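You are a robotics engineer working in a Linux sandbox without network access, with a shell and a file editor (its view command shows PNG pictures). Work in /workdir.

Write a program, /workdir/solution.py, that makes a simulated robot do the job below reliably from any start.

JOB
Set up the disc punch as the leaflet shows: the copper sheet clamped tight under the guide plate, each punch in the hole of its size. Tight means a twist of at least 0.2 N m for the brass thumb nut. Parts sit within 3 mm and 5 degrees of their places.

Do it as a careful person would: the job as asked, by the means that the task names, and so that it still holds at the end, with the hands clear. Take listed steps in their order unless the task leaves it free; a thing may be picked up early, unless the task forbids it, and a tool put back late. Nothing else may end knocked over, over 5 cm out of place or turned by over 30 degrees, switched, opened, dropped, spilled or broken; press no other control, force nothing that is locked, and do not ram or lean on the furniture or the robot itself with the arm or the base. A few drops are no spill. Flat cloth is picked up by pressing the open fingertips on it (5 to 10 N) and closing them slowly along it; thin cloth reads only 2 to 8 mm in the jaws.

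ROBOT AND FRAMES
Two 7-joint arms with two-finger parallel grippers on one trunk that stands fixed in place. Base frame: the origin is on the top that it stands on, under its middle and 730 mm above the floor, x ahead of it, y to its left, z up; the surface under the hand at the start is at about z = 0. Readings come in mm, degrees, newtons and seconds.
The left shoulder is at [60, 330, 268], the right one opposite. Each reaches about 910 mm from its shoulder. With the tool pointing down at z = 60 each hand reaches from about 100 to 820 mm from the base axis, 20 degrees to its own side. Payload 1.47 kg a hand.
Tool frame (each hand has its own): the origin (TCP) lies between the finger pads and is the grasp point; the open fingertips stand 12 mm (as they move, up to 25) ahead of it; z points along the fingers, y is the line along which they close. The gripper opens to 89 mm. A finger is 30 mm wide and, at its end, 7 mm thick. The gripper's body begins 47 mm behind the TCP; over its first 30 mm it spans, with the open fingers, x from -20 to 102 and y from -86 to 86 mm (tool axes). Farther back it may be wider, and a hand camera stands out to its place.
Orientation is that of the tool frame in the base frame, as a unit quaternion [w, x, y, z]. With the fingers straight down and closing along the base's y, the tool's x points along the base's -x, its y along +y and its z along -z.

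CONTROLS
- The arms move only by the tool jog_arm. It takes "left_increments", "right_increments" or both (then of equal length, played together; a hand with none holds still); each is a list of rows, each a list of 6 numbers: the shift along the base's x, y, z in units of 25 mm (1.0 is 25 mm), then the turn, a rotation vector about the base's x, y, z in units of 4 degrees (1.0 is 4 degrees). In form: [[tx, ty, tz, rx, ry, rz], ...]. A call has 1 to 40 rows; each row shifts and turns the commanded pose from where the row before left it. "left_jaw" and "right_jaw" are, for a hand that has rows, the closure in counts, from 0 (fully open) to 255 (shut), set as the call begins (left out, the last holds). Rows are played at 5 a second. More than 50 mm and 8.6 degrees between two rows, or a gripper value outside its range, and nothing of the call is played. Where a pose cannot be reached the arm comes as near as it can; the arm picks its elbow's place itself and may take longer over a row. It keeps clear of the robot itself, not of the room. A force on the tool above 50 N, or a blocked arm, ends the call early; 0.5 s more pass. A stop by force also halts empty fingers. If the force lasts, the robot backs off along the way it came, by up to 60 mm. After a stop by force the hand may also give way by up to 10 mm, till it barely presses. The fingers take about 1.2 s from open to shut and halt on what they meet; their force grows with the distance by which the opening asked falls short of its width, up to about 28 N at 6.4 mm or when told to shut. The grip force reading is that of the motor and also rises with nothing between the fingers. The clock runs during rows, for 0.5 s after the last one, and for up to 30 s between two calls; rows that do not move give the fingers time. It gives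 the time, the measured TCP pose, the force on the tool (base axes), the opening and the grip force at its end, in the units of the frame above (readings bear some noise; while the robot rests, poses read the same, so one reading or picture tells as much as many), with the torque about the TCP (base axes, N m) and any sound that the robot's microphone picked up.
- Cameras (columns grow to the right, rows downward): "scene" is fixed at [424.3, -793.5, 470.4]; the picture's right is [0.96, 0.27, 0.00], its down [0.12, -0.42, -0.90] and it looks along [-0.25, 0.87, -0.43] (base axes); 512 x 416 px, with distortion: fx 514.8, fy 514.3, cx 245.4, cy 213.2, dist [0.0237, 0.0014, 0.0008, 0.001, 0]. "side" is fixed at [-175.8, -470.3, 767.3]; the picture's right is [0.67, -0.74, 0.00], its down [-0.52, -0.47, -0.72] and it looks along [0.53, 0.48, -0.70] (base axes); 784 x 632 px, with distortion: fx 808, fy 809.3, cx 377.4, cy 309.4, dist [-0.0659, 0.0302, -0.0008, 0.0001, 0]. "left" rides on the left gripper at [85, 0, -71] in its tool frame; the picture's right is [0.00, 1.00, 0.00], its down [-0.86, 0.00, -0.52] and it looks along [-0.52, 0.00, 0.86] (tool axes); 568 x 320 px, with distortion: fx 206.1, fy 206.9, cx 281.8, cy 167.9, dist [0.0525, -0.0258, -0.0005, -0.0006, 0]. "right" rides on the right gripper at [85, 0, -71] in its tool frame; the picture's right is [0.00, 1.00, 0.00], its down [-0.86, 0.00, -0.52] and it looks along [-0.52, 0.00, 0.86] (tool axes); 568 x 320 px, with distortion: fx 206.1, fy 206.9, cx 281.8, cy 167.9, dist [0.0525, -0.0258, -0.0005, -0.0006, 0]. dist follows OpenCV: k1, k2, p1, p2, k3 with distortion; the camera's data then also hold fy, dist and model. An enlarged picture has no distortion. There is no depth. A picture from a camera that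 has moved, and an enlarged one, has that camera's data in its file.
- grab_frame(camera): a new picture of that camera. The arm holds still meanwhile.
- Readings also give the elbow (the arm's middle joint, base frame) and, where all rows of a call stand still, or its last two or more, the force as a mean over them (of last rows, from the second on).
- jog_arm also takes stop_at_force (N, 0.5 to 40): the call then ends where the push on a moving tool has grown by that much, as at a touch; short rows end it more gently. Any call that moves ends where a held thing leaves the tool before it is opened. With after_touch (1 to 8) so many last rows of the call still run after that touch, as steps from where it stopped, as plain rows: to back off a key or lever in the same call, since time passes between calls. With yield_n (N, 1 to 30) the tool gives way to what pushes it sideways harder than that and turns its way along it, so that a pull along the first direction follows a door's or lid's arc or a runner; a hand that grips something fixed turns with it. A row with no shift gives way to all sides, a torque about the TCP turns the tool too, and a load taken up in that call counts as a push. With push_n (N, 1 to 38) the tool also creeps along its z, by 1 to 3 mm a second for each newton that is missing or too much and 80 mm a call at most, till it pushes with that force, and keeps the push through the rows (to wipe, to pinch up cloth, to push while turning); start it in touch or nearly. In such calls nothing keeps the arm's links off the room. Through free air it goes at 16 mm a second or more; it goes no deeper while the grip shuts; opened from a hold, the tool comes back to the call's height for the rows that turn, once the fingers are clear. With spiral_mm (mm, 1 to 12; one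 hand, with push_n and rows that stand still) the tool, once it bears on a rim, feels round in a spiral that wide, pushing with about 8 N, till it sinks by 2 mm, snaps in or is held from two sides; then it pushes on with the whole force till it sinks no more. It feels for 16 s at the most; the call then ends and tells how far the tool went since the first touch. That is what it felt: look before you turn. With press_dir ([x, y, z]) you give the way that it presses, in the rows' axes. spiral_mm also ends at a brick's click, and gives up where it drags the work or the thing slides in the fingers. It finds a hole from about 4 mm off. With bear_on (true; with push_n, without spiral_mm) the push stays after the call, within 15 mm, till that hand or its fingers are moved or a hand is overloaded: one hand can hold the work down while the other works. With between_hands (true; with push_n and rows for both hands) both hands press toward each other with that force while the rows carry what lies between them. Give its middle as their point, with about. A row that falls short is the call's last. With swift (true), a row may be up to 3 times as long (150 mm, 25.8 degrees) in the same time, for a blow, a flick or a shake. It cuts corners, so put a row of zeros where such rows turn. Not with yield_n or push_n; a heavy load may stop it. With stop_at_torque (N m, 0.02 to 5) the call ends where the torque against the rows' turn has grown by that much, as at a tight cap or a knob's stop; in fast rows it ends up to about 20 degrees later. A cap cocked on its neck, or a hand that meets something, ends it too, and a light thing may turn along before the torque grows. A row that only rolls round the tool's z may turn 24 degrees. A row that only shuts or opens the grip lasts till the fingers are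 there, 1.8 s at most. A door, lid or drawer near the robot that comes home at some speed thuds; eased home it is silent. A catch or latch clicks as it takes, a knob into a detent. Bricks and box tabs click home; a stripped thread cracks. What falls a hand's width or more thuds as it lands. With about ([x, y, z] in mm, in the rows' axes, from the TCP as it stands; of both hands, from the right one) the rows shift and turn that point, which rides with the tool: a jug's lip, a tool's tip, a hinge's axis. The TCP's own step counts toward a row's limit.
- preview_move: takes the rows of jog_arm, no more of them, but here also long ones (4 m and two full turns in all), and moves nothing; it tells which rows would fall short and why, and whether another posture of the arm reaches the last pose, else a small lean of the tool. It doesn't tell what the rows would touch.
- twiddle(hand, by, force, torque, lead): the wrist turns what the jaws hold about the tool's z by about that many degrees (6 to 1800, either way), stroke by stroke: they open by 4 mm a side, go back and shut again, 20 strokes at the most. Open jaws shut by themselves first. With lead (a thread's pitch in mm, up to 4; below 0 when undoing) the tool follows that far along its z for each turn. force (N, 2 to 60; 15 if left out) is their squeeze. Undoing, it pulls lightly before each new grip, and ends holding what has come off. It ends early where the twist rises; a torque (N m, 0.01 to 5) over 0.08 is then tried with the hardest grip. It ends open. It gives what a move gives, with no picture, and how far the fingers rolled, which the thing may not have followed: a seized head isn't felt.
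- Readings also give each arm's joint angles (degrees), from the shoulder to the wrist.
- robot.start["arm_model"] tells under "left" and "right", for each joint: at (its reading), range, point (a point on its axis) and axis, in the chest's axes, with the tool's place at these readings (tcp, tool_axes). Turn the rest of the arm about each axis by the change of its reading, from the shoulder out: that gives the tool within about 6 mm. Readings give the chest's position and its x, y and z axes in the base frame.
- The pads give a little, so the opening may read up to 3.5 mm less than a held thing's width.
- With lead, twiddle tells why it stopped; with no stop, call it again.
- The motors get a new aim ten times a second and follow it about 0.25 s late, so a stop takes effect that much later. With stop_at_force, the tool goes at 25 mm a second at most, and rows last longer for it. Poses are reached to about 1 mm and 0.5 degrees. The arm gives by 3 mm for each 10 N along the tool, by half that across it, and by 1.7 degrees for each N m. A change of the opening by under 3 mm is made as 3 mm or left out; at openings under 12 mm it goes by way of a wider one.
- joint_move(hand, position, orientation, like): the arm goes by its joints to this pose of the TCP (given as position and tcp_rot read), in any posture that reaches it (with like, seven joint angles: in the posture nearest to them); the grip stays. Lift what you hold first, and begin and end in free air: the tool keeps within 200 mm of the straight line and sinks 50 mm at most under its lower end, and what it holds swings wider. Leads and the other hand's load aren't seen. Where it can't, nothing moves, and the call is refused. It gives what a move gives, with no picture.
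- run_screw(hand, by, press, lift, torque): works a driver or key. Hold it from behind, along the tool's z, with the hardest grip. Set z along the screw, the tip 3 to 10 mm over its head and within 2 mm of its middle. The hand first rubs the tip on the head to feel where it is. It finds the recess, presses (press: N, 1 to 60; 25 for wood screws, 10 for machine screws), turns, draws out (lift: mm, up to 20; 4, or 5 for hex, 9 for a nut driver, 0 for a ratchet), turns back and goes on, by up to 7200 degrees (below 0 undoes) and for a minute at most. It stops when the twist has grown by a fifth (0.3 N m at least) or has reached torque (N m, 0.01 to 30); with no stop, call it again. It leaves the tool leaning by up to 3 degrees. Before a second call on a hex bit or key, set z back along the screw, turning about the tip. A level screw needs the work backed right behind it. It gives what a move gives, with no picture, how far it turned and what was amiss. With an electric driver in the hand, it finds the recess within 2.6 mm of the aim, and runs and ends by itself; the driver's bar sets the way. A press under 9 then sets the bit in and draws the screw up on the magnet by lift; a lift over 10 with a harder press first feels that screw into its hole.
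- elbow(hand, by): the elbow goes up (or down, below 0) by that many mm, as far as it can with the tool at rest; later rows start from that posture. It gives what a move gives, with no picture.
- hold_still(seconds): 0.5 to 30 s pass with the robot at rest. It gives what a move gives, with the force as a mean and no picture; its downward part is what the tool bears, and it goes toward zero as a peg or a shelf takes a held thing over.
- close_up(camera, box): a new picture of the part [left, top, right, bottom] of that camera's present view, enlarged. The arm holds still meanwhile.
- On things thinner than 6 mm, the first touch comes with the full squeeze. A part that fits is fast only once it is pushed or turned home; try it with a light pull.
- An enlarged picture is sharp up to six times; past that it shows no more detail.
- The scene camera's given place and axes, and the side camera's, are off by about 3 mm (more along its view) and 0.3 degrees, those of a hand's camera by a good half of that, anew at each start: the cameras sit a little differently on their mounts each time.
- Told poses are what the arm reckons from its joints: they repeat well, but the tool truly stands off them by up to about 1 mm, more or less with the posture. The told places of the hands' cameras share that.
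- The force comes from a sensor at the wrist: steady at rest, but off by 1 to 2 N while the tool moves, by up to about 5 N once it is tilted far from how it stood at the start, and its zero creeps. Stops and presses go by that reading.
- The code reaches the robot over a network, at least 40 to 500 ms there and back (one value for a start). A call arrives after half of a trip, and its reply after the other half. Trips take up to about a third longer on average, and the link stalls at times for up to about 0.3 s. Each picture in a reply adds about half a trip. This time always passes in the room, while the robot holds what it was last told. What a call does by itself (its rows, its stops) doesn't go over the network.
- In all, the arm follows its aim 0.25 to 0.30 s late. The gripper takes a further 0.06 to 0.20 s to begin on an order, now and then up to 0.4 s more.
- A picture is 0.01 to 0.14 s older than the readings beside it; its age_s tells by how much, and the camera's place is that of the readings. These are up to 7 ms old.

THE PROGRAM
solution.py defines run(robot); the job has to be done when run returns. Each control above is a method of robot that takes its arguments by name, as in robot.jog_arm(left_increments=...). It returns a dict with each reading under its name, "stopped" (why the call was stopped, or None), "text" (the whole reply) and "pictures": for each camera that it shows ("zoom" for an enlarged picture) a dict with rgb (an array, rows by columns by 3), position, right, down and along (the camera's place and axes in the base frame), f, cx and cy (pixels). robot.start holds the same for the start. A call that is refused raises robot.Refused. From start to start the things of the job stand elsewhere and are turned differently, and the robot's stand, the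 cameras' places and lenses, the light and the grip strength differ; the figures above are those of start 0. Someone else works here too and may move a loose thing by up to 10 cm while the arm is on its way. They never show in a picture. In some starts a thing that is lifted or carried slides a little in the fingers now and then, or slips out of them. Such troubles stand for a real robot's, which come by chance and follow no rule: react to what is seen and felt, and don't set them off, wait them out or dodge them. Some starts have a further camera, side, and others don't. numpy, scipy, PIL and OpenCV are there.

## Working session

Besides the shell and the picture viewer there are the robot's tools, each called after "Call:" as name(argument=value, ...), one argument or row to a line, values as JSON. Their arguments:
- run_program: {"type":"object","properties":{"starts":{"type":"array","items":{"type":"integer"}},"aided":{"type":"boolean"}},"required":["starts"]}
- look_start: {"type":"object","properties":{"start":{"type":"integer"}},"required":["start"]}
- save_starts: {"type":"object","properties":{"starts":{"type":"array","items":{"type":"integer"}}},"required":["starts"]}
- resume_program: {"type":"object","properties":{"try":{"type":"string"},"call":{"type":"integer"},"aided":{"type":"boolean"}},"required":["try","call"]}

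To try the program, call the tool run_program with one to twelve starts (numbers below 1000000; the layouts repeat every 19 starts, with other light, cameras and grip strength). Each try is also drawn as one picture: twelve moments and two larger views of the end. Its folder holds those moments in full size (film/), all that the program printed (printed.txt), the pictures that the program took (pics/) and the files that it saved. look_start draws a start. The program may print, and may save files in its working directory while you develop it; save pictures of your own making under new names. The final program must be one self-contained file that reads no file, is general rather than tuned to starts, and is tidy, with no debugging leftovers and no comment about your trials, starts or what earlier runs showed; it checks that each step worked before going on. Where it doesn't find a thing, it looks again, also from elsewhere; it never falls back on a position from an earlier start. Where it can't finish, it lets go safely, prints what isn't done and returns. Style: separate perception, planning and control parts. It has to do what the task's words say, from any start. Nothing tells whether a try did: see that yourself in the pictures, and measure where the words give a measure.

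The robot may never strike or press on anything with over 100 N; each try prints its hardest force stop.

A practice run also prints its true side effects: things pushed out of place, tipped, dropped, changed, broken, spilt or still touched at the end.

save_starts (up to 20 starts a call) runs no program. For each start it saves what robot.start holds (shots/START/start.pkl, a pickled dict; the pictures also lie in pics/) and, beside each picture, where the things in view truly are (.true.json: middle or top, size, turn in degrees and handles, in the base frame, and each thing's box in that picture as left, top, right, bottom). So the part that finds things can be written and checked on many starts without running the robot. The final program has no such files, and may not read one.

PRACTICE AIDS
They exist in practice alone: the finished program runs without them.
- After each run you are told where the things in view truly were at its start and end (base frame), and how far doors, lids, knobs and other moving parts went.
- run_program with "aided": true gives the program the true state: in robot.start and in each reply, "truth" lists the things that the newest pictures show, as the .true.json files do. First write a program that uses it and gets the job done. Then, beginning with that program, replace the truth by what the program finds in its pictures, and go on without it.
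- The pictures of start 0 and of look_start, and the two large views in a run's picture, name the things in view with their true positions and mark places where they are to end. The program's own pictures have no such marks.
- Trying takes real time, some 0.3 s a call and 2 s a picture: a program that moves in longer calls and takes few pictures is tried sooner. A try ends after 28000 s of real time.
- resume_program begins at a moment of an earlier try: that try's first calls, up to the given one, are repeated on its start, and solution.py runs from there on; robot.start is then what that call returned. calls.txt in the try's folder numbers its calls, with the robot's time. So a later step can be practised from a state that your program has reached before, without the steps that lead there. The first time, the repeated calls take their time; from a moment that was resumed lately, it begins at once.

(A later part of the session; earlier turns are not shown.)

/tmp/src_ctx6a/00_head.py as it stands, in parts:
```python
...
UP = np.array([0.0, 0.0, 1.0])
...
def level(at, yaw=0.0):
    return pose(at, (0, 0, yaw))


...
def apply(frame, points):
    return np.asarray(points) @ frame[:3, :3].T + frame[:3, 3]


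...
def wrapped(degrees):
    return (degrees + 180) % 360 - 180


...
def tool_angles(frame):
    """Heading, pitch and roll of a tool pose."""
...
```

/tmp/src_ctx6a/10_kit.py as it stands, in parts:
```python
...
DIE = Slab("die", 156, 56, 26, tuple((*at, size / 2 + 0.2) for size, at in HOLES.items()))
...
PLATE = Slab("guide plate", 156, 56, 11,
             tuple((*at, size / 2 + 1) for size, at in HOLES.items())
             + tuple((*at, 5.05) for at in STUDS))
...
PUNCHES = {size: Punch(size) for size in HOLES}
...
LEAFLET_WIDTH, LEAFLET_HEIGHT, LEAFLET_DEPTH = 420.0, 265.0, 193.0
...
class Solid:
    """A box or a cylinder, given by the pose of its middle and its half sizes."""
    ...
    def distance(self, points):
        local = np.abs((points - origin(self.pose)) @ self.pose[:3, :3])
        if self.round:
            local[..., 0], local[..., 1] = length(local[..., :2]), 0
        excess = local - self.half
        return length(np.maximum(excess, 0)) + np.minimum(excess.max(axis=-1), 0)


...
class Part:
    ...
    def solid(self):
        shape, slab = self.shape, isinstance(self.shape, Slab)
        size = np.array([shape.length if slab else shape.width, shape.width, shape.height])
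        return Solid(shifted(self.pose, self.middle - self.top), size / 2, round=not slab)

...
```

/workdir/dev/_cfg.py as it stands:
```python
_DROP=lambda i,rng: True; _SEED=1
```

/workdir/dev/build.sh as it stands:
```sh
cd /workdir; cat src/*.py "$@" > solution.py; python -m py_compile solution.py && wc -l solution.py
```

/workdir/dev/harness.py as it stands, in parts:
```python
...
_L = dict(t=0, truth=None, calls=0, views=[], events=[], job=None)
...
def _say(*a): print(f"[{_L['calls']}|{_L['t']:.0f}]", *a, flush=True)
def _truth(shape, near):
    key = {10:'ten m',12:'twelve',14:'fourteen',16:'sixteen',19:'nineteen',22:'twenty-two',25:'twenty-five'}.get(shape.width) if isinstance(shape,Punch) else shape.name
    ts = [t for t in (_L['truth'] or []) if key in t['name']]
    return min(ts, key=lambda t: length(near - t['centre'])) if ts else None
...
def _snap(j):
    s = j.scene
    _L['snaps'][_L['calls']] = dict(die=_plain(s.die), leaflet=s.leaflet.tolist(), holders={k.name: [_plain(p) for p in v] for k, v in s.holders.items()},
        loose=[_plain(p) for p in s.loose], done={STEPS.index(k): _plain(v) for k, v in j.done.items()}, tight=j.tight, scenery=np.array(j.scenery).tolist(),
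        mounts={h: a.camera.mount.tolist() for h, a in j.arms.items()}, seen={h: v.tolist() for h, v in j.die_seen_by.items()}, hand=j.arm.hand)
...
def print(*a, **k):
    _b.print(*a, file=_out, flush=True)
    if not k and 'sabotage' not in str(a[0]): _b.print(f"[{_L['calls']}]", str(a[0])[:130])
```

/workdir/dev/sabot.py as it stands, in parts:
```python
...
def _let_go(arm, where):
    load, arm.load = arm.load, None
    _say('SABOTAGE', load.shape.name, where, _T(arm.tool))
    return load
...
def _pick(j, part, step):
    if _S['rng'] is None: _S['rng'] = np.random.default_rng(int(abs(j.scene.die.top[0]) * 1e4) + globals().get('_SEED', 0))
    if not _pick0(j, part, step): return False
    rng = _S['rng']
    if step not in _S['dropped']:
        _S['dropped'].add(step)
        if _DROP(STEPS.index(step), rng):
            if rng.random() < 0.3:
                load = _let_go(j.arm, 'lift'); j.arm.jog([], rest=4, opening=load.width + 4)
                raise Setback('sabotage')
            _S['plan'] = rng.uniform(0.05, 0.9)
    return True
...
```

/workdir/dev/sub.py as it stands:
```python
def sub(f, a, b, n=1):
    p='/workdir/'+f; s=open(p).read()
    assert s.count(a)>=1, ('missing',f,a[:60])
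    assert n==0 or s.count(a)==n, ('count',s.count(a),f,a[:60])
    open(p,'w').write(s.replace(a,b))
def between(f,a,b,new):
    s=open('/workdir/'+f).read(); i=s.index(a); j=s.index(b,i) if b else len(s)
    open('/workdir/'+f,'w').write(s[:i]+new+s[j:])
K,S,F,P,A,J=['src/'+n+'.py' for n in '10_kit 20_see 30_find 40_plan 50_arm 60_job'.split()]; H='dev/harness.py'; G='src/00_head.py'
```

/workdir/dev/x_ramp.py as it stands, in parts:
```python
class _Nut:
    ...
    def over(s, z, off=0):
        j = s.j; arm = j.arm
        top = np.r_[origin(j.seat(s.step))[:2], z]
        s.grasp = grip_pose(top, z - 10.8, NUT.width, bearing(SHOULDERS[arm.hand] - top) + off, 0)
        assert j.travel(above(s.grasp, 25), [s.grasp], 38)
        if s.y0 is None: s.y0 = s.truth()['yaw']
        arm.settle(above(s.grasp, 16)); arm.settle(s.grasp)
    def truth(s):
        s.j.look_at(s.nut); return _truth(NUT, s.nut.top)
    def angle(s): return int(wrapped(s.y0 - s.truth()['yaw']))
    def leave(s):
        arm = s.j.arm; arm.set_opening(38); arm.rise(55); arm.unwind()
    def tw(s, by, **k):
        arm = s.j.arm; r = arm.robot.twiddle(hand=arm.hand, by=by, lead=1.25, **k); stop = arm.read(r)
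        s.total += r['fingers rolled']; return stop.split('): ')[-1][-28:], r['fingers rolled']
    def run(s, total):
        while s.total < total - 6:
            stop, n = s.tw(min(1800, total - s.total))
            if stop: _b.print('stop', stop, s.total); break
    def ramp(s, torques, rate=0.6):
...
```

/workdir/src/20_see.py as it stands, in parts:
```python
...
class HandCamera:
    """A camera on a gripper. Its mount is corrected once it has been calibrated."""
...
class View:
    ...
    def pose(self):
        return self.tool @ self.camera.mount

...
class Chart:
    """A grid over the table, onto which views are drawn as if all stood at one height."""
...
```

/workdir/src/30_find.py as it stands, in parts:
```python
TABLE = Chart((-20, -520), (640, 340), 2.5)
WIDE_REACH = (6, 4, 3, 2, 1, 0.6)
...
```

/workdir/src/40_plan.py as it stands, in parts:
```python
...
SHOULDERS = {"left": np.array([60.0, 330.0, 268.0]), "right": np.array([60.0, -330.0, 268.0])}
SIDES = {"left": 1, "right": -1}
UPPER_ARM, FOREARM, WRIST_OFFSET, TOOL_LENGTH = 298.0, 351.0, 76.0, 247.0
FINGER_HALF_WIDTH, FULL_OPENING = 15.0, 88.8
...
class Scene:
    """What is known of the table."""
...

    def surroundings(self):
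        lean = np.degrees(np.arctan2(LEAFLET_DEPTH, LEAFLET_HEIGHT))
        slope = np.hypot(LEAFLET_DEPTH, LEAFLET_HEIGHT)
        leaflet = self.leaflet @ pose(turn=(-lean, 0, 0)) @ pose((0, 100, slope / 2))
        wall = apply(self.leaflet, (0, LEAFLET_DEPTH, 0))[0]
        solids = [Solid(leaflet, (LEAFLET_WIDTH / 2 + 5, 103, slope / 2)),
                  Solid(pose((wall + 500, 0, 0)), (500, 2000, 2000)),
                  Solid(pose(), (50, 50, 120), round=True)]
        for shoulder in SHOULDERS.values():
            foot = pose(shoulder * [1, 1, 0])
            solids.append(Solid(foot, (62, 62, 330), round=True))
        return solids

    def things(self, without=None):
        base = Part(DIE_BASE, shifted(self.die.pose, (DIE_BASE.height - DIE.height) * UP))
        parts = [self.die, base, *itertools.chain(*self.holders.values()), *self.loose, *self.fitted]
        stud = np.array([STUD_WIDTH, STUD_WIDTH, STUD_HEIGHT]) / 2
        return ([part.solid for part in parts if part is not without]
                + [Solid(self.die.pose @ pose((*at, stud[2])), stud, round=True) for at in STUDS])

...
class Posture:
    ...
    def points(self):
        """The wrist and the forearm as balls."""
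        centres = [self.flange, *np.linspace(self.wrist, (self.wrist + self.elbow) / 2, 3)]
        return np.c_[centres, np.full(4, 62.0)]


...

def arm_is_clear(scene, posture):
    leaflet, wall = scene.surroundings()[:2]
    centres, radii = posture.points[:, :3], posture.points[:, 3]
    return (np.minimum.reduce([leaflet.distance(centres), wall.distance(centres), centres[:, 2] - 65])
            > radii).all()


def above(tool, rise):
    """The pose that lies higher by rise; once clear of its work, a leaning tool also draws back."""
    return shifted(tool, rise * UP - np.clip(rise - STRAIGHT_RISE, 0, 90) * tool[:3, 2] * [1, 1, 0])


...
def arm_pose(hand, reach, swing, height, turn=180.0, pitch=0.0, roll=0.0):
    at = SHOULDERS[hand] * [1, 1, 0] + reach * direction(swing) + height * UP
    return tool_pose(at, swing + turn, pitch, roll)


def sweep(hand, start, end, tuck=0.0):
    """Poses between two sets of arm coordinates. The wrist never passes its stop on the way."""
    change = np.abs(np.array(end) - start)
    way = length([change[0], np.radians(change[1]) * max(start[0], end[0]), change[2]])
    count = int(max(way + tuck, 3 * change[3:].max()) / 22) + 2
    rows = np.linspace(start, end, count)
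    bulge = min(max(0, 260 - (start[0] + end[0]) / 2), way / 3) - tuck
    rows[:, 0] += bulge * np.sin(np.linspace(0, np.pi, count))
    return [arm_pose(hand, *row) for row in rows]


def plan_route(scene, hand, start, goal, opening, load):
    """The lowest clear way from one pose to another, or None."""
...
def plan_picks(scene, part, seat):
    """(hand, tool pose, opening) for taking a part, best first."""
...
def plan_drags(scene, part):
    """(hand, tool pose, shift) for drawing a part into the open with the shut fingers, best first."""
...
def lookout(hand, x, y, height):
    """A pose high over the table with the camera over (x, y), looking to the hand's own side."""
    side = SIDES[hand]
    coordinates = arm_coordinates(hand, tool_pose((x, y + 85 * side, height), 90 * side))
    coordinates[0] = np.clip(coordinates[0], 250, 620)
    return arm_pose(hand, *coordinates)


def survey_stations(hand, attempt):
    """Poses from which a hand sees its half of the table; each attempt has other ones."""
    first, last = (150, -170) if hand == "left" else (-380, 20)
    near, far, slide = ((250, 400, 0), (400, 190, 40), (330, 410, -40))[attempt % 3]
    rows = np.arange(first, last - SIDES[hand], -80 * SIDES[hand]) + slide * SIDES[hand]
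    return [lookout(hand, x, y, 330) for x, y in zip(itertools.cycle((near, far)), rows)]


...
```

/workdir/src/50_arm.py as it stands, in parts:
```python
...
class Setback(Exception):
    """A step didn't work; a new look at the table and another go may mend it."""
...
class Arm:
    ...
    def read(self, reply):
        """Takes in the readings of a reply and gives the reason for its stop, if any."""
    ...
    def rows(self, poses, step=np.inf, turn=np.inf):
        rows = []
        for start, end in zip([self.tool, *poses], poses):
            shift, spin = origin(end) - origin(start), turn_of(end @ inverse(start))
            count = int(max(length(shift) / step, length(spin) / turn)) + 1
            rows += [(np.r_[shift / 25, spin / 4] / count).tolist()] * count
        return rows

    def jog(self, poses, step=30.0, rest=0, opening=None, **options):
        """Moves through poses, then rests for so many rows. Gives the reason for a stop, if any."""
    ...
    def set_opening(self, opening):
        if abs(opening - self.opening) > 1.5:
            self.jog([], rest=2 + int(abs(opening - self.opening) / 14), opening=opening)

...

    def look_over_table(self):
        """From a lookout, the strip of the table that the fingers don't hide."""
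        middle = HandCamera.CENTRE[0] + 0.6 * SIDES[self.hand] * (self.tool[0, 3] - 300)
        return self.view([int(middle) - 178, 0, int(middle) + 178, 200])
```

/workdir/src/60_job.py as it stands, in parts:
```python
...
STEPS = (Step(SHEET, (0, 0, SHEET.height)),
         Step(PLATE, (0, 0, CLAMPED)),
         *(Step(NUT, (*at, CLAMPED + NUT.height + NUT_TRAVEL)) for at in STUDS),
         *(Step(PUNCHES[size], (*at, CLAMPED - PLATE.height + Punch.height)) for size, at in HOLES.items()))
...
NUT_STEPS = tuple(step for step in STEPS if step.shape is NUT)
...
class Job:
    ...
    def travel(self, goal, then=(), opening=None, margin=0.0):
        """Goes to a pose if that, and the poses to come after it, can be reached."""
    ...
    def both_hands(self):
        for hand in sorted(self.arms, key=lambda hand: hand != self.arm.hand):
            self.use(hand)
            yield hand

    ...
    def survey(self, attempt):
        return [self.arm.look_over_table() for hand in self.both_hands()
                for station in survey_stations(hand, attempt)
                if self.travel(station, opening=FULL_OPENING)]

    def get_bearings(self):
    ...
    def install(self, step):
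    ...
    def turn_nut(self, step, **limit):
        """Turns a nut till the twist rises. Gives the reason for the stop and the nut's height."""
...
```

Call:
run_program(
  starts=[0],
  aided=true,
)

```text
start 0: the program ran to its end; ended at 486 s after 175 calls; force stops 0; side effects: none; picture: runs/041_start0/film.png
truly, at the start (base frame, mm): copper sheet middle [225.0, 176.0, 17.0], turned -111.0 degrees; guide plate middle [318.0, 140.0, 21.0], turned -111.0 degrees; ten millimetre punch middle [283.0, -295.0, 35.0], turned -102.0 degrees; twelve millimetre punch middle [267.0, -365.0, 35.0], turned -102.0 degrees; fourteen millimetre punch middle [275.0, -330.0, 35.0], turned -102.0 degrees; sixteen millimetre punch middle [199.0, -30.0, 30.0], turned -5.0 degrees; nineteen millimetre punch middle [227.0, -77.0, 30.0], turned -67.0 degrees; twenty-two millimetre punch middle [349.0, 20.0, 30.0], turned -137.0 degrees; twenty-five millimetre punch middle [402.0, -153.0, 30.0], turned 17.0 degrees; brass thumb nut middle [244.0, 17.0, 9.0], turned 138.0 degrees; brass thumb nut middle [402.0, 156.0, 9.0], turned -3.0 degrees; punch leaflet middle [532.0, -98.0, 133.0], turned -90.0 degrees; punch stand middle [302.0, -318.0, 10.0], turned -102.0 degrees; plate rest middle [271.0, 158.0, 8.0], turned -111.0 degrees; blue barrel bead middle [325.0, 303.0, 9.0], turned -90.0 degrees; green round bead middle [263.0, 302.0, 8.0], turned -90.0 degrees
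truly, at the end (base frame, mm): copper sheet middle [225.0, 176.0, 17.0], turned -111.0 degrees; guide plate middle [318.0, 140.0, 21.0], turned -111.0 degrees; ten millimetre punch middle [283.0, -295.0, 35.0], turned -102.0 degrees; twelve millimetre punch middle [267.0, -365.0, 35.0], turned -102.0 degrees; fourteen millimetre punch middle [275.0, -330.0, 35.0], turned -102.0 degrees; sixteen millimetre punch middle [199.0, -30.0, 30.0], turned -5.0 degrees; nineteen millimetre punch middle [227.0, -77.0, 30.0], turned -67.0 degrees; twenty-two millimetre punch middle [349.0, 20.0, 30.0], turned -137.0 degrees; twenty-five millimetre punch middle [402.0, -153.0, 30.0], turned 17.0 degrees; brass thumb nut middle [318.0, -32.0, 47.0], turned -177.0 degrees; brass thumb nut middle [402.0, 156.0, 9.0], turned -3.0 degrees; blue t-shirt middle [288.0, -598.0, 27.0], its own corners (two of the hem, then the upper outer ends) [[337.0, -543.0, 39.0], [338.0, -694.0, 6.0], [192.0, -613.0, 5.0], [320.0, -524.0, 31.0]], the middle of its top edge [333.0, -532.0, 6.0], 25% lying open; pendant bar middle [343.0, 638.0, 53.0], turned -90.0 degrees; pendant bar middle [343.0, 686.0, 53.0], turned -90.0 degrees; shirt tray middle [190.0, -606.0, 20.0], turned -90.0 degrees; gold end ball middle [190.0, 492.0, 7.0], turned -90.0 degrees
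down 2130.0 -30 [318.0, -32.0, 47.0]
[(0.05, 0.0, True, 0.04, -25), (0.1, -0.01, True, -0.09, -20), (0.15, 0.0, True, -0.11, -17), (0.2, -0.01, True, 0.02, -13), (0.25, 0.0, True, -0.08, -9), (0.3, 0.0, True, -0.12, -2), (0.35, 0.0, True, -0.01, 0)]
[318.0, -32.0, 47.0]
('okes slip, at about 0.40 N m', 8.0) 0 [318.0, -32.0, 47.0]
[172] The disc punch is set up.
[175] cpu 11s
```

```bash
cd /workdir
cat >> dev/x_ramp.py <<'E'
    def probe(s):
        arm = s.j.arm; h = arm.hand
        for tq in (0.04, 0.07, 0.1, 0.13, 0.16, 0.2, 0.25):
            arm.set_opening(0)
            stop = arm.read(arm.robot.jog_arm(**{h+'_increments': [[0,0,0,0,0,-0.15]]*10}, stop_at_torque=max(0.02, tq - _L['last'][h+'_torque'][2])))
            arm.set_opening(34)
            if not stop: break
        a = s.angle(); s.total += wrapped(a - s.total)
        return s.total - 2160, '<', tq, _truth(PLATE, s.nut.top)['foot_top_z']
E
cat > dev/x_b.py <<'E'
def _work(j):
    j.get_bearings()
    for step in STEPS[:4]:
        if step not in j.done: j.install(step)
    j.arm.robot.hold_still(seconds=0.5); _snap(j); _say('INSTALL tighten')
    a, b = (_Nut(j, s) for s in NUT_STEPS)
    a.over(62.5); a.run(2090); a.leave(); a.over(55, 100); _b.print('A', a.probe())
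    _b.print('A', [(r[0], r[2], r[4]) for r in a.ramp((0.05, 0.1, 0.15, 0.2, 0.25, 0.3, 0.35))]); a.leave()
    b.over(62.5)
    for total in (1600, 1800, 1950, 2090):
        b.run(total); b.leave(); b.over(62.5 - total / 288, 100); _b.print('B', b.probe())
    _b.print('B', [(r[0], r[2], r[4]) for r in b.ramp((0.05, 0.1, 0.15, 0.2, 0.25, 0.3, 0.35))]); b.leave()
    b.over(55); _b.print(b.tw(300), b.angle()); b.leave()
    a.over(55); _b.print(a.tw(300), a.angle()); a.leave()
Job.work = _work
E
sh dev/build.sh dev/harness.py dev/x_ramp.py dev/x_b.py
```

```text
2103 solution.py
```

Call:
run_program(
  starts=[0],
  aided=true,
)

```text
start 0: the program ran to its end; ended at 1057 s after 391 calls; force stops 0; side effects: none; picture: runs/042_start0/film.png
truly, at the start (base frame, mm): copper sheet middle [225.0, 176.0, 17.0], turned -111.0 degrees; guide plate middle [318.0, 140.0, 21.0], turned -111.0 degrees; ten millimetre punch middle [283.0, -295.0, 35.0], turned -102.0 degrees; twelve millimetre punch middle [267.0, -365.0, 35.0], turned -102.0 degrees; fourteen millimetre punch middle [275.0, -330.0, 35.0], turned -102.0 degrees; sixteen millimetre punch middle [199.0, -30.0, 30.0], turned -5.0 degrees; nineteen millimetre punch middle [227.0, -77.0, 30.0], turned -67.0 degrees; twenty-two millimetre punch middle [349.0, 20.0, 30.0], turned -137.0 degrees; twenty-five millimetre punch middle [402.0, -153.0, 30.0], turned 17.0 degrees; brass thumb nut middle [244.0, 17.0, 9.0], turned 138.0 degrees; brass thumb nut middle [402.0, 156.0, 9.0], turned -3.0 degrees; punch leaflet middle [532.0, -98.0, 133.0], turned -90.0 degrees; punch stand middle [302.0, -318.0, 10.0], turned -102.0 degrees; plate rest middle [271.0, 158.0, 8.0], turned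 -111.0 degrees; blue barrel bead middle [325.0, 303.0, 9.0], turned -90.0 degrees; green round bead middle [263.0, 302.0, 8.0], turned -90.0 degrees
truly, at the end (base frame, mm): copper sheet middle [318.0, -98.0, 27.0], turned -90.0 degrees; guide plate middle [318.0, -99.0, 33.0], turned -90.0 degrees; ten millimetre punch middle [283.0, -295.0, 35.0], turned -102.0 degrees; twelve millimetre punch middle [267.0, -365.0, 35.0], turned -102.0 degrees; fourteen millimetre punch middle [275.0, -330.0, 35.0], turned -102.0 degrees; sixteen millimetre punch middle [199.0, -30.0, 30.0], turned -5.0 degrees; nineteen millimetre punch middle [227.0, -77.0, 30.0], turned -67.0 degrees; twenty-two millimetre punch middle [349.0, 20.0, 30.0], turned -137.0 degrees; twenty-five millimetre punch middle [402.0, -153.0, 30.0], turned 17.0 degrees; brass thumb nut middle [318.0, -32.0, 47.0], turned 43.0 degrees; brass thumb nut middle [318.0, -164.0, 47.0], turned -101.0 degrees; blue t-shirt middle [288.0, -598.0, 27.0], its own corners (two of the hem, then the upper outer ends) [[337.0, -543.0, 39.0], [338.0, -694.0, 6.0], [192.0, -613.0, 5.0], [320.0, -524.0, 31.0]], the middle of its top edge [333.0, -532.0, 6.0], 25% lying open; pendant bar middle [343.0, 638.0, 53.0], turned -90.0 degrees; pendant bar middle [343.0, 686.0, 53.0], turned -90.0 degrees; shirt tray middle [190.0, -606.0, 20.0], turned -90.0 degrees; gold end ball middle [190.0, 492.0, 7.0], turned -90.0 degrees
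A (-65.0, '<', 0.04, [27.0, 38.0])
A [(0.05, True, -3), (0.1, True, 5), (0.15, True, 17), (0.2, True, 25), (0.25, True, 29), (0.3, True, 31), (0.35, True, 35)]
B (-561.0, '<', 0.04, [27.0, 39.0])
B (-354.0, '<', 0.04, [27.0, 39.0])
B (-203.0, '<', 0.04, [27.0, 39.0])
B (-59.0, '<', 0.07, [27.0, 38.0])
B [(0.05, True, -43), (0.1, True, -5), (0.15, True, 1), (0.2, True, 7), (0.25, True, 9), (0.3, True, 13), (0.35, True, 15)]
('okes slip, at about 0.38 N m', 9.0) 15
('okes slip, at about 0.50 N m', 15.0) 35
[387] The disc punch is set up.
[391] cpu 15s
```

```bash
cd /workdir
cat > dev/x_a.py <<'E'
def _work(j):
    j.get_bearings()
    for s in NUT_STEPS: j.install(s)
    ns = [_Nut(j, s) for s in NUT_STEPS]
    for n in ns: n.y0 = n.truth()['yaw']
    for n in ns:
        stop, down = j.turn_nut(n.step); _b.print(n.y0, stop[-12:], n.angle(), n.nut.top)
Job.work = _work
E
sh dev/build.sh dev/harness.py dev/x_ramp.py dev/x_a.py
```

```text
2096 solution.py
```

Call:
run_program(
  starts=[0,2],
  aided=true,
)

```text
start 0: the program ran to its end; ended at 640 s after 168 calls; force stops 0; side effects: none; picture: runs/043_start0/film.png
truly, at the start (base frame, mm): copper sheet middle [225.0, 176.0, 17.0], turned -111.0 degrees; guide plate middle [318.0, 140.0, 21.0], turned -111.0 degrees; ten millimetre punch middle [283.0, -295.0, 35.0], turned -102.0 degrees; twelve millimetre punch middle [267.0, -365.0, 35.0], turned -102.0 degrees; fourteen millimetre punch middle [275.0, -330.0, 35.0], turned -102.0 degrees; sixteen millimetre punch middle [199.0, -30.0, 30.0], turned -5.0 degrees; nineteen millimetre punch middle [227.0, -77.0, 30.0], turned -67.0 degrees; twenty-two millimetre punch middle [349.0, 20.0, 30.0], turned -137.0 degrees;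 twenty-five millimetre punch middle [402.0, -153.0, 30.0], turned 17.0 degrees; brass thumb nut middle [244.0, 17.0, 9.0], turned 138.0 degrees; brass thumb nut middle [402.0, 156.0, 9.0], turned -3.0 degrees; punch leaflet middle [532.0, -98.0, 133.0], turned -90.0 degrees; punch stand middle [302.0, -318.0, 10.0], turned -102.0 degrees; plate rest middle [271.0, 158.0, 8.0], turned -111.0 degrees; blue barrel bead middle [325.0, 303.0, 9.0], turned -90.0 degrees; green round bead middle [263.0, 302.0, 8.0], turned -90.0 degrees
truly, at the end (base frame, mm): copper sheet middle [225.0, 176.0, 17.0], turned -111.0 degrees; guide plate middle [318.0, 140.0, 21.0], turned -111.0 degrees; ten millimetre punch middle [283.0, -295.0, 35.0], turned -102.0 degrees; twelve millimetre punch middle [267.0, -365.0, 35.0], turned -102.0 degrees; fourteen millimetre punch middle [275.0, -330.0, 35.0], turned -102.0 degrees; sixteen millimetre punch middle [199.0, -30.0, 30.0], turned -5.0 degrees; nineteen millimetre punch middle [227.0, -77.0, 30.0], turned -67.0 degrees; twenty-two millimetre punch middle [349.0, 20.0, 30.0], turned -137.0 degrees; twenty-five millimetre punch middle [402.0, -153.0, 30.0], turned 17.0 degrees; brass thumb nut middle [318.0, -32.0, 47.0], turned -177.0 degrees; brass thumb nut middle [318.0, -164.0, 47.0], turned -66.0 degrees; blue t-shirt middle [288.0, -598.0, 27.0], its own corners (two of the hem, then the upper outer ends) [[337.0, -543.0, 39.0], [338.0, -694.0, 6.0], [192.0, -613.0, 5.0], [320.0, -524.0, 31.0]], the middle of its top edge [333.0, -532.0, 6.0], 25% lying open; pendant bar middle [343.0, 638.0, 53.0], turned -90.0 degrees; pendant bar middle [343.0, 686.0, 53.0], turned -90.0 degrees; shirt tray middle [190.0, -606.0, 20.0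], turned -90.0 degrees; gold end ball middle [190.0, 492.0, 7.0], turned -90.0 degrees
-177.0 out 0.38 N m 0 [317.9 -32.6  55.4]
-66.0 out 0.41 N m 0 [ 318.5 -164.4   55.4]
[164] The disc punch is set up.
[168] cpu 12s

start 2: the program ran to its end; ended at 674 s after 163 calls; force stops 0; side effects: none; picture: runs/043_start2/film.png
truly, at the start (base frame, mm): copper sheet middle [275.0, 139.0, 17.0], turned -101.0 degrees; guide plate middle [373.0, 120.0, 21.0], turned -101.0 degrees; ten millimetre punch middle [230.0, -246.0, 35.0], turned -88.0 degrees; twelve millimetre punch middle [232.0, -318.0, 35.0], turned -88.0 degrees; fourteen millimetre punch middle [231.0, -282.0, 35.0], turned -88.0 degrees; sixteen millimetre punch middle [391.0, -69.0, 30.0], turned -53.0 degrees; nineteen millimetre punch middle [104.0, -183.0, 30.0], turned 70.0 degrees; twenty-two millimetre punch middle [202.0, -60.0, 30.0], turned -33.0 degrees; twenty-five millimetre punch middle [387.0, -118.0, 30.0], turned 84.0 degrees; brass thumb nut middle [395.0, -261.0, 9.0], turned -96.0 degrees; brass thumb nut middle [71.0, 73.0, 9.0], turned 17.0 degrees; punch leaflet middle [532.0, -48.0, 133.0], turned -90.0 degrees; plate rest middle [324.0, 130.0, 8.0], turned -101.0 degrees; blue t-shirt middle [288.0, -548.0, 27.0], its own corners (two of the hem, then the upper outer ends) [[337.0, -493.0, 39.0], [338.0, -644.0, 6.0], [192.0, -563.0, 5.0], [320.0, -474.0, 31.0]], the middle of its top edge [333.0, -482.0, 6.0], 25% lying open; punch stand middle [254.0, -263.0, 10.0], turned -88.0 degrees; shirt tray middle [190.0, -556.0, 20.0], turned -90.0 degrees
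truly, at the end (base frame, mm): copper sheet middle [275.0, 139.0, 17.0], turned -101.0 degrees; guide plate middle [373.0, 120.0, 21.0], turned -101.0 degrees; ten millimetre punch middle [230.0, -246.0, 35.0], turned -88.0 degrees; twelve millimetre punch middle [232.0, -318.0, 35.0], turned -88.0 degrees; fourteen millimetre punch middle [231.0, -282.0, 35.0], turned -88.0 degrees; sixteen millimetre punch middle [391.0, -69.0, 30.0], turned -53.0 degrees; nineteen millimetre punch middle [104.0, -183.0, 30.0], turned 70.0 degrees; twenty-two millimetre punch middle [202.0, -60.0, 30.0], turned -33.0 degrees; twenty-five millimetre punch middle [387.0, -118.0, 30.0], turned 84.0 degrees; brass thumb nut middle [318.0, -114.0, 47.0], turned -4.0 degrees; brass thumb nut middle [318.0, 18.0, 47.0], turned -45.0 degrees; blue t-shirt middle [288.0, -548.0, 27.0], its own corners (two of the hem, then the upper outer ends) [[337.0, -493.0, 39.0], [338.0, -644.0, 6.0], [192.0, -563.0, 5.0], [320.0, -474.0, 31.0]], the middle of its top edge [333.0, -482.0, 6.0], 25% lying open; shirt tray middle [190.0, -556.0, 20.0], turned -90.0 degrees; gold end ball middle [194.0, 484.0, 7.0], turned -90.0 degrees; purple t-shirt middle [97.0, -565.0, 24.0], its own corners (two of the hem, then the upper outer ends) [[52.0, -543.0, 5.0], [84.0, -547.0, 6.0], [35.0, -534.0, 7.0], [127.0, -619.0, 5.0]], the middle of its top edge [104.0, -496.0, 6.0], 28% lying open; cream round bead middle [267.0, 414.0, 9.0], turned -90.0 degrees
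-45.0 out 0.40 N m 0 [318.4  17.5  55.8]
-6.0 out 0.43 N m -2 [ 318.4 -114.5   55.7]
[160] The disc punch is set up.
[163] cpu 14s
```

```bash
cd /workdir
sed -i 's/^TIGHTENING_TORQUES = .*/TIGHTENING_TORQUES = (0.3, 0.27, 0.24, 0.22)/' src/60_job.py; ls runs/037_start42/pics | grep -c png; ls runs/037_start42/pics | grep png | tail -90 | tr '\n' ' '; sed -n 285,345p runs/037_start42/calls.txt | awk '{printf "%s:%s:%s ", $1,$2,substr($4,1,4)}'
```

```text
189
483_zoom.png 486_zoom.png 489_zoom.png 493_zoom.png 496_zoom.png 499_zoom.png 502_zoom.png 505_zoom.png 508_zoom.png 514_zoom.png 517_zoom.png 520_zoom.png 523_zoom.png 527_zoom.png 531_zoom.png 534_zoom.png 537_zoom.png 540_zoom.png 543_zoom.png 546_zoom.png 549_zoom.png 552_zoom.png 555_zoom.png 558_zoom.png 561_zoom.png 564_zoom.png 567_zoom.png 570_zoom.png 573_zoom.png 577_zoom.png 580_zoom.png 583_zoom.png 586_zoom.png 589_zoom.png 592_zoom.png 595_zoom.png 598_zoom.png 605_zoom.png 608_zoom.png 611_zoom.png 614_zoom.png 617_zoom.png 620_zoom.png 624_zoom.png 627_zoom.png 630_zoom.png 633_zoom.png 636_zoom.png 639_zoom.png 642_zoom.png 645_zoom.png 648_zoom.png 651_zoom.png 654_zoom.png 657_zoom.png 660_zoom.png 663_zoom.png 666_zoom.png 669_zoom.png 672_zoom.png 675_zoom.png 680_zoom.png 683_zoom.png 686_zoom.png 689_zoom.png 692_zoom.png 695_zoom.png 701_zoom.png 704_zoom.png 707_zoom.png 710_zoom.png 713_zoom.png 716_zoom.png 719_zoom.png 722_zoom.png 725_zoom.png 728_zoom.png 731_zoom.png 734_zoom.png 738_zoom.png 741_zoom.png 744_zoom.png 747_zoom.png 750_zoom.png 753_zoom.png 756_zoom.png 759_zoom.png 762_zoom.png 765_zoom.png 768_zoom.png 285:1099.3:prev 286:1102.7:jog_ 287:1102.9:clos 288:1106.1:jog_ 289:1106.4:prev 290:1110.5:jog_ 291:1110.8:clos 292:1112.6:jog_ 293:1113.8:jog_ 294:1114.9:jog_ 295:1116.1:jog_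 296:1119.2:jog_ 297:1121.6:jog_ 298:1123.4:jog_ 299:1123.7:prev 300:1127.0:jog_ 301:1127.2:clos 302:1128.0:clos 303:1129.5:jog_ 304:1130.7:jog_ 305:1131.8:jog_ 306:1133.0:jog_ 307:1135.6:jog_ 308:1135.8:clos 309:1138.8:jog_ 310:1140.6:jog_ 311:1142.6:jog_ 312:1142.8:clos 313:1143.1:prev 314:1147.9:jog_ 315:1148.1:clos 316:1148.4:prev 317:1151.6:jog_ 318:1151.8:clos 319:1152.2:prev 320:1155.7:jog_ 321:1156.0:clos 322:1156.9:prev 323:1165.7:jog_ 324:1167.8:jog_ 325:1169.5:join 326:1171.8:jog_ 327:1172.1:prev 328:1181.0:jog_ 329:1182.7:jog_ 330:1183.0:clos 331:1184.9:jog_ 332:1186.0:jog_ 333:1187.2:jog_ 334:1188.3:jog_ 335:1191.3:jog_ 336:1193.4:jog_ 337:1195.2:jog_ 338:1196.8:elbo 339:1197.0:prev 340:1200.4:jog_ 341:1202.8:jog_ 342:1203.0:prev 343:1209.2:jog_ 344:1209.4:clos 345:1209.7:prev 
```

```bash
cd /workdir && ls runs/037_start42/pics | grep png | sed -n 68,100p | tr '\n' ' '; cat dev/tile.py | head -20; cat runs/037_start42/pics/$(ls runs/037_start42/pics | grep json | sed -n 80p)
```

```text
363_zoom.png 366_zoom.png 376_zoom.png 390_zoom.png 393_zoom.png 396_zoom.png 399_zoom.png 402_zoom.png 410_zoom.png 413_zoom.png 416_zoom.png 419_zoom.png 422_zoom.png 425_zoom.png 428_zoom.png 431_zoom.png 434_zoom.png 437_zoom.png 440_zoom.png 443_zoom.png 446_zoom.png 450_zoom.png 453_zoom.png 456_zoom.png 459_zoom.png 462_zoom.png 465_zoom.png 468_zoom.png 471_zoom.png 474_zoom.png 477_zoom.png 480_zoom.png 483_zoom.png import sys
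from PIL import Image, ImageDraw
# usage: tile.py out cols [rot] [s=scale] files...
out=sys.argv[1]; cols=int(sys.argv[2]); fs=sys.argv[3:]
rot=False; sc=1
while fs[0]=='rot' or fs[0].startswith('s='):
    if fs[0]=='rot': rot=True
    else: sc=float(fs[0][2:])
    fs=fs[1:]
ims=[Image.open(f).convert('RGB') for f in fs]
if rot: ims=[i.rotate(180) for i in ims]
if sc!=1: ims=[i.resize((int(i.width*sc),int(i.height*sc)),Image.LANCZOS) for i in ims]
w=max(i.width for i in ims); h=max(i.height for i in ims)
rows=(len(ims)+cols-1)//cols
im=Image.new('RGB',(w*cols,h*rows))
for k,i in enumerate(ims):
    ImageDraw.Draw(i).text((2,2),'/'.join(fs[k].replace('/pics','').split('/')[-2:]),fill=(255,0,255))
    im.paste(i,((k%cols)*w,(k//cols)*h))
im.save(out); print(im.size)
{"position": [251.2, -60.4, 399.8], "right": [1.0, -0.0006, -0.0014], "down": [0.0001, -0.8558, 0.5173], "along": [-0.0016, -0.5173, -0.8558], "f": 335.0, "cx": 236.7, "cy": 267.0, "age_s": 0.035}
```

```bash
cd /workdir && python dev/tile.py v/a.png 2 $(for n in 419 422 425 393; do echo runs/037_start42/pics/${n}_zoom.png; done)
```

```text
(1136, 638)
```

View /workdir/v/a.png

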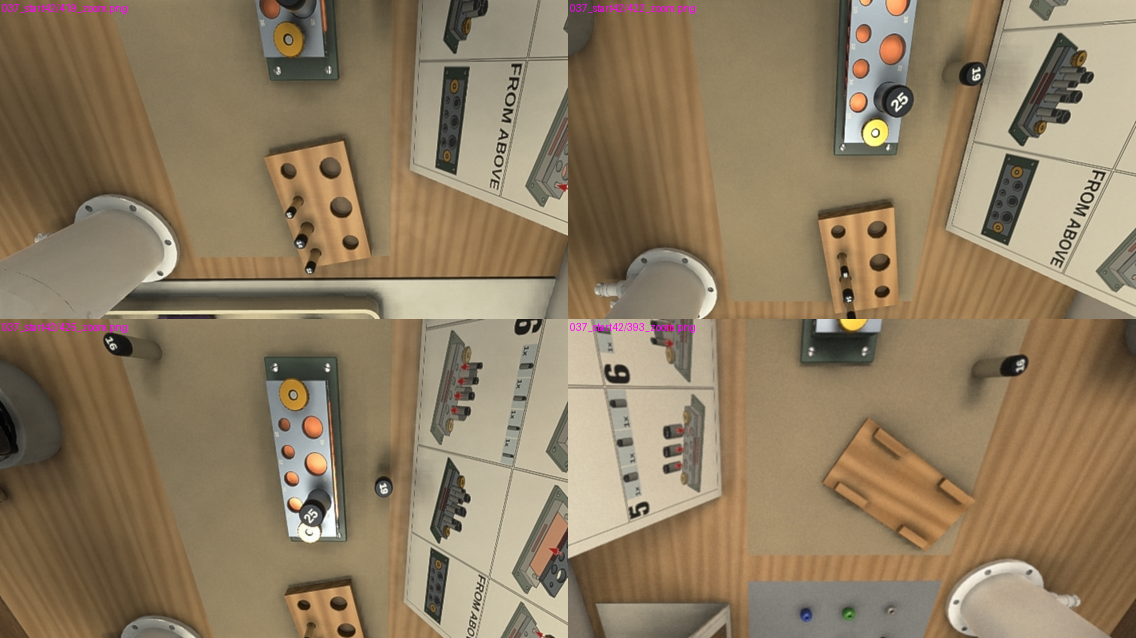

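```bash
cd /workdir && cat dev/t_common.py; cat dev/t_plan2.py | head -50; python - <<'E'
import json,glob
print(open(sorted(glob.glob('/workdir/shots/4/pics/*scene.json'))[0]).read()); print(glob.glob('/workdir/shots/4/pics/*'))
E
```

```text
import sys,pickle,glob,time
for f in sorted(glob.glob('/workdir/src/[0-4]*.py')): exec(compile(open(f).read(),f,'exec'))
np.set_printoptions(precision=2,suppress=True,linewidth=200)
NAMES={'ten':10,'twelve':12,'fourteen':14,'sixteen':16,'nineteen':19,'twenty-two':22,'twenty-five':25}
def draw(view,parts,s=1):
    im=np.clip(view.rgb,0,255).astype('u1').copy()
    if s!=1: im=cv2.resize(im,None,fx=s,fy=s)
    for p in parts:
        rows=p.shape.outline(apply(inverse(p.pose),origin(view.pose)))
        for u,v in (view.project(apply(p.pose,rows[:,:3]))+.5)*s-.5: cv2.circle(im,(int(round(u)),int(round(v))),0,(0,255,0),2 if s>=1 else 1)
    return im
def save(ims,cols,name='v/a.png'):
    ims=list(ims); ims+=[ims[0]*0]*(-len(ims)%cols)
    cv2.imwrite(name,np.vstack([np.hstack(ims[i:i+cols]) for i in range(0,len(ims),cols)])[...,::-1])
exec(open('dev/t_common.py').read())
die=Part(DIE,level((268,-148,26),-90)); sc=Scene(die,level((385,-148,0),-90))
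sc.fitted=[Part(PLATE,die.pose@pose((0,0,12)))]
foot=Solid(pose(),(50,50,120),round=True)
for part,seat in ((Part(NUT,level((39,-98,17))),(66,0,36.5)),(Part(PUNCHES[16],level((120,-261,60))),(40.5,-16,61)),(Part(NUT,level((243,-242,17))),(66,0,36.5)),(Part(PUNCHES[22],level((143,-276,60))),(-3,11.5,61))):
  t=time.time()
  for h,T,o in itertools.islice(plan_picks(sc,part,die.pose@pose(seat)),6):
    loc=gripper_points(round(o))
    print(h,origin(T).round(),np.round(tool_angles(T))[:2],o,'stretch',Posture(h,T).stretch.round(),'foot',[round((foot.distance(apply(above(T,z),loc[:,:3]))-loc[:,3]).min()) for z in (0,25,55)],'ped',round(length((apply(T,loc[:,:3])-SHOULDERS[h])[:,:2]).min()))
  print(time.time()-t)
{"position": [333.7, 741.8, 335.4], "right": [-0.9909, 0.1346, 0.0], "down": [0.0344, 0.2531, -0.9668], "along": [-0.1302, -0.958, -0.2555], "f": 518.9, "cx": 245.4, "cy": 213.2, "fy": 518.5, "dist": [0.0237, 0.0014, 0.0008, 0.001, 0], "model": "radial", "age_s": 0.077}
['/workdir/shots/4/pics/000_scene.png', '/workdir/shots/4/pics/000_left.json', '/workdir/shots/4/pics/000_left.png', '/workdir/shots/4/pics/000_side.true.json', '/workdir/shots/4/pics/000_scene.json', '/workdir/shots/4/pics/000_scene.true.json', '/workdir/shots/4/pics/000_right.true.json', '/workdir/shots/4/pics/000_right.png', '/workdir/shots/4/pics/000_left.true.json', '/workdir/shots/4/pics/000_side.json', '/workdir/shots/4/pics/000_right.json', '/workdir/shots/4/pics/000_side.png']
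```

View /workdir/start0/pics/000_scene.png

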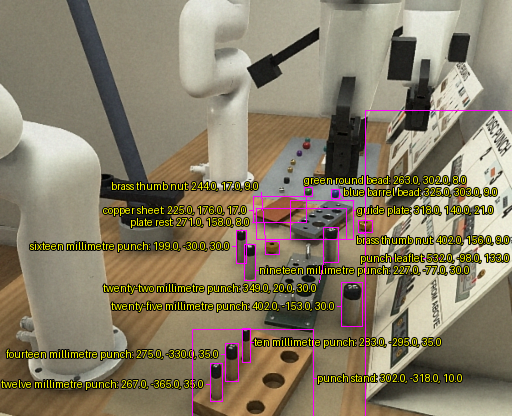

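```bash
cd /workdir && python - <<'E'
exec(open('/workdir/dev/sub.py').read())
between(P, "    def surroundings(self):", "    def things(self", '''    def tall_things(self):
        """The leaflet, the wall behind it, and the robot's mast."""
        lean = np.degrees(np.arctan2(LEAFLET_DEPTH, LEAFLET_HEIGHT))
        slope = np.hypot(LEAFLET_DEPTH, LEAFLET_HEIGHT)
        leaflet = self.leaflet @ pose(turn=(-lean, 0, 0)) @ pose((0, 100, slope / 2))
        wall = apply(self.leaflet, (0, LEAFLET_DEPTH, 0))[0]
        return [Solid(leaflet, (LEAFLET_WIDTH / 2 + 5, 103, slope / 2)),
                Solid(pose((wall + 500, 0, 0)), (500, 2000, 2000)),
                Solid(pose(turn=(0, -15, 0)) @ pose(550 * UP), (25, 25, 500))]

    def surroundings(self):
        pedestals = [Solid(pose(at * [1, 1, 0]), (62, 62, 330), round=True) for at in SHOULDERS.values()]
        return [*self.tall_things(), *pedestals, Solid(pose(), (50, 50, 120), round=True)]

''')
between(P, "def arm_is_clear(scene, posture):", "def above(", '''def arm_is_clear(scene, posture):
    """Whether the wrist and the forearm keep off the tall things and over the low ones."""
    centres = posture.points
    room = [centres[:, 2] - 65, *(solid.distance(centres) for solid in scene.tall_things())]
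    return np.min(room) > WRIST_RADIUS


''')
sub(P, '''        """The wrist and the forearm as balls."""
        centres = [self.flange, *np.linspace(self.wrist, (self.wrist + self.elbow) / 2, 3)]
        return np.c_[centres, np.full(4, 62.0)]
''', '''        """Points along the wrist and the forearm."""
        return np.array([self.flange, *np.linspace(self.wrist, (self.wrist + self.elbow) / 2, 3)])
''')
sub(P, "UPPER_ARM, FOREARM, WRIST_OFFSET, TOOL_LENGTH = 298.0, 351.0, 76.0, 247.0", "UPPER_ARM, FOREARM, WRIST_OFFSET, WRIST_RADIUS, TOOL_LENGTH = 298.0, 351.0, 76.0, 62.0, 247.0")
sub(P, '''    bulge = min(max(0, 260 - (start[0] + end[0]) / 2), way / 3) - tuck
    rows[:, 0] += bulge * np.sin(np.linspace(0, np.pi, count))
''', '''    bulge, bow = min(max(0, 260 - (start[0] + end[0]) / 2), way / 3), np.sin(np.linspace(0, np.pi, count))
    rows[:, 0] += bulge * bow - tuck * np.minimum(2 * bow, 1)
''')
sub(P, "count = int(max(way + tuck,", "count = int(max(way + 2 * tuck,")
sub(F, "TABLE = Chart((-20, -520), (640, 340), 2.5)", "TABLE = Chart((-180, -520), (640, 340), 2.5)")
sub(A, '''    def look_over_table(self):
        """From a lookout, the strip of the table that the fingers don't hide."""
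        middle = HandCamera.CENTRE[0] + 0.6 * SIDES[self.hand] * (self.tool[0, 3] - 300)
''', '''    def look_over_table(self, x):
        """From a lookout, the strip of the table about x that the fingers don't hide."""
        middle = HandCamera.CENTRE[0] + SIDES[self.hand] * min(0.6 * (self.tool[0, 3] - x), 102)
''')
sub(J, '''        return [self.arm.look_over_table() for hand in self.both_hands()
                for station in survey_stations(hand, attempt)
                if self.travel(station, opening=FULL_OPENING)]
''', '''        """Views of the table. Later attempts also take in the part behind the shoulders."""
        return [self.arm.look_over_table(x) for hand in self.both_hands()
                for station in survey_stations(hand, attempt) if self.travel(station, opening=FULL_OPENING)
                for x in ((300, 0) if attempt else (300,))]
''')
E
cat > dev/t_rear.py <<'E'
exec(open('dev/t_common.py').read())
die=Part(DIE,level((318,-48,26),-90)); sc=Scene(die,level((435,-48,0),-90))
sc.fitted=[Part(PLATE,die.pose@pose((0,0,12)))]
seat=die.pose@pose((-3,11.5,61))
for x,y in ((-67,-66),(-100,-150),(-20,-120),(30,-190),(70,-40),(-60,150),(100,-240)):
  out=[]
  for yaw in range(10,360,60):
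    part=Part(PUNCHES[22], level((x,y,11),yaw)@pose(turn=(0,90,0))@pose(30*UP)); sc.loose=[part]
    r='-'
    for h,T,o in itertools.islice(plan_picks(sc,part,seat),20):
        st=lookout(h,250,y,290)
        if plan_route(sc,h,st,above(T,55),o,None): r=f"{h[0]}{tool_angles(T)[1]:.0f}{'e' if o>60 else ''}"; break
        r='noroute'
    out.append(r if r!='-' else f'drag{len(plan_drags(sc,part))}')
  print(x,y,out)
E
time python dev/t_rear.py
```

```text
-67 -66 ['noroute', 'r-25', 'r-25e', 'r45', 'r-35', 'r-25e']
-100 -150 ['r-35', 'r0', 'noroute', 'r-35', 'r-35', 'r0']
-20 -120 ['r-15', 'r0', 'r-0e', 'r-35', 'r-0', 'r0']
30 -190 ['r-35', 'r-35', 'r-15', 'r-35', 'r-25', 'r-25']
70 -40 ['r-35', 'l-25e', 'r-15', 'r-25', 'l-25e', 'r-35']
-60 150 ['l55', 'l-15e', 'l-35', 'l-35', 'l-0', 'l0']
100 -240 ['r-35', 'r-35', 'r-35', 'r-35', 'r-25', 'r-25e']
real	0m47.273s
user	0m47.302s
sys	0m0.060s
```

```bash
cd /workdir && python - <<'E'
exec(open('/workdir/dev/sub.py').read())
sub('dev/sabot.py', '''        if _DROP(STEPS.index(step), rng):
''', '''        if STEPS.index(step) == globals().get('_REAR'):
            h = j.arm.hand; T = arm_pose(h, rng.uniform(215, 250), -SIDES[h] * rng.uniform(105, 135), j.arm.tool[2, 3], 180, -12)
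            if j.travel(T):
                load = _let_go(j.arm, 'rear'); j.arm.jog([], rest=4, opening=load.width + 8)
                raise Setback('sabotage')
            _say('no way to the rear')
        elif _DROP(STEPS.index(step), rng):
''')
E
echo "_DROP=lambda i,rng: i>=2 and rng.random()<(0.8 if i<4 else 0.5); _SEED=2; _REAR=6; _MAX=1500" > dev/_cfg.py; sh dev/build.sh dev/harness.py dev/_cfg.py dev/sabot.py
```

```text
2102 solution.py
```

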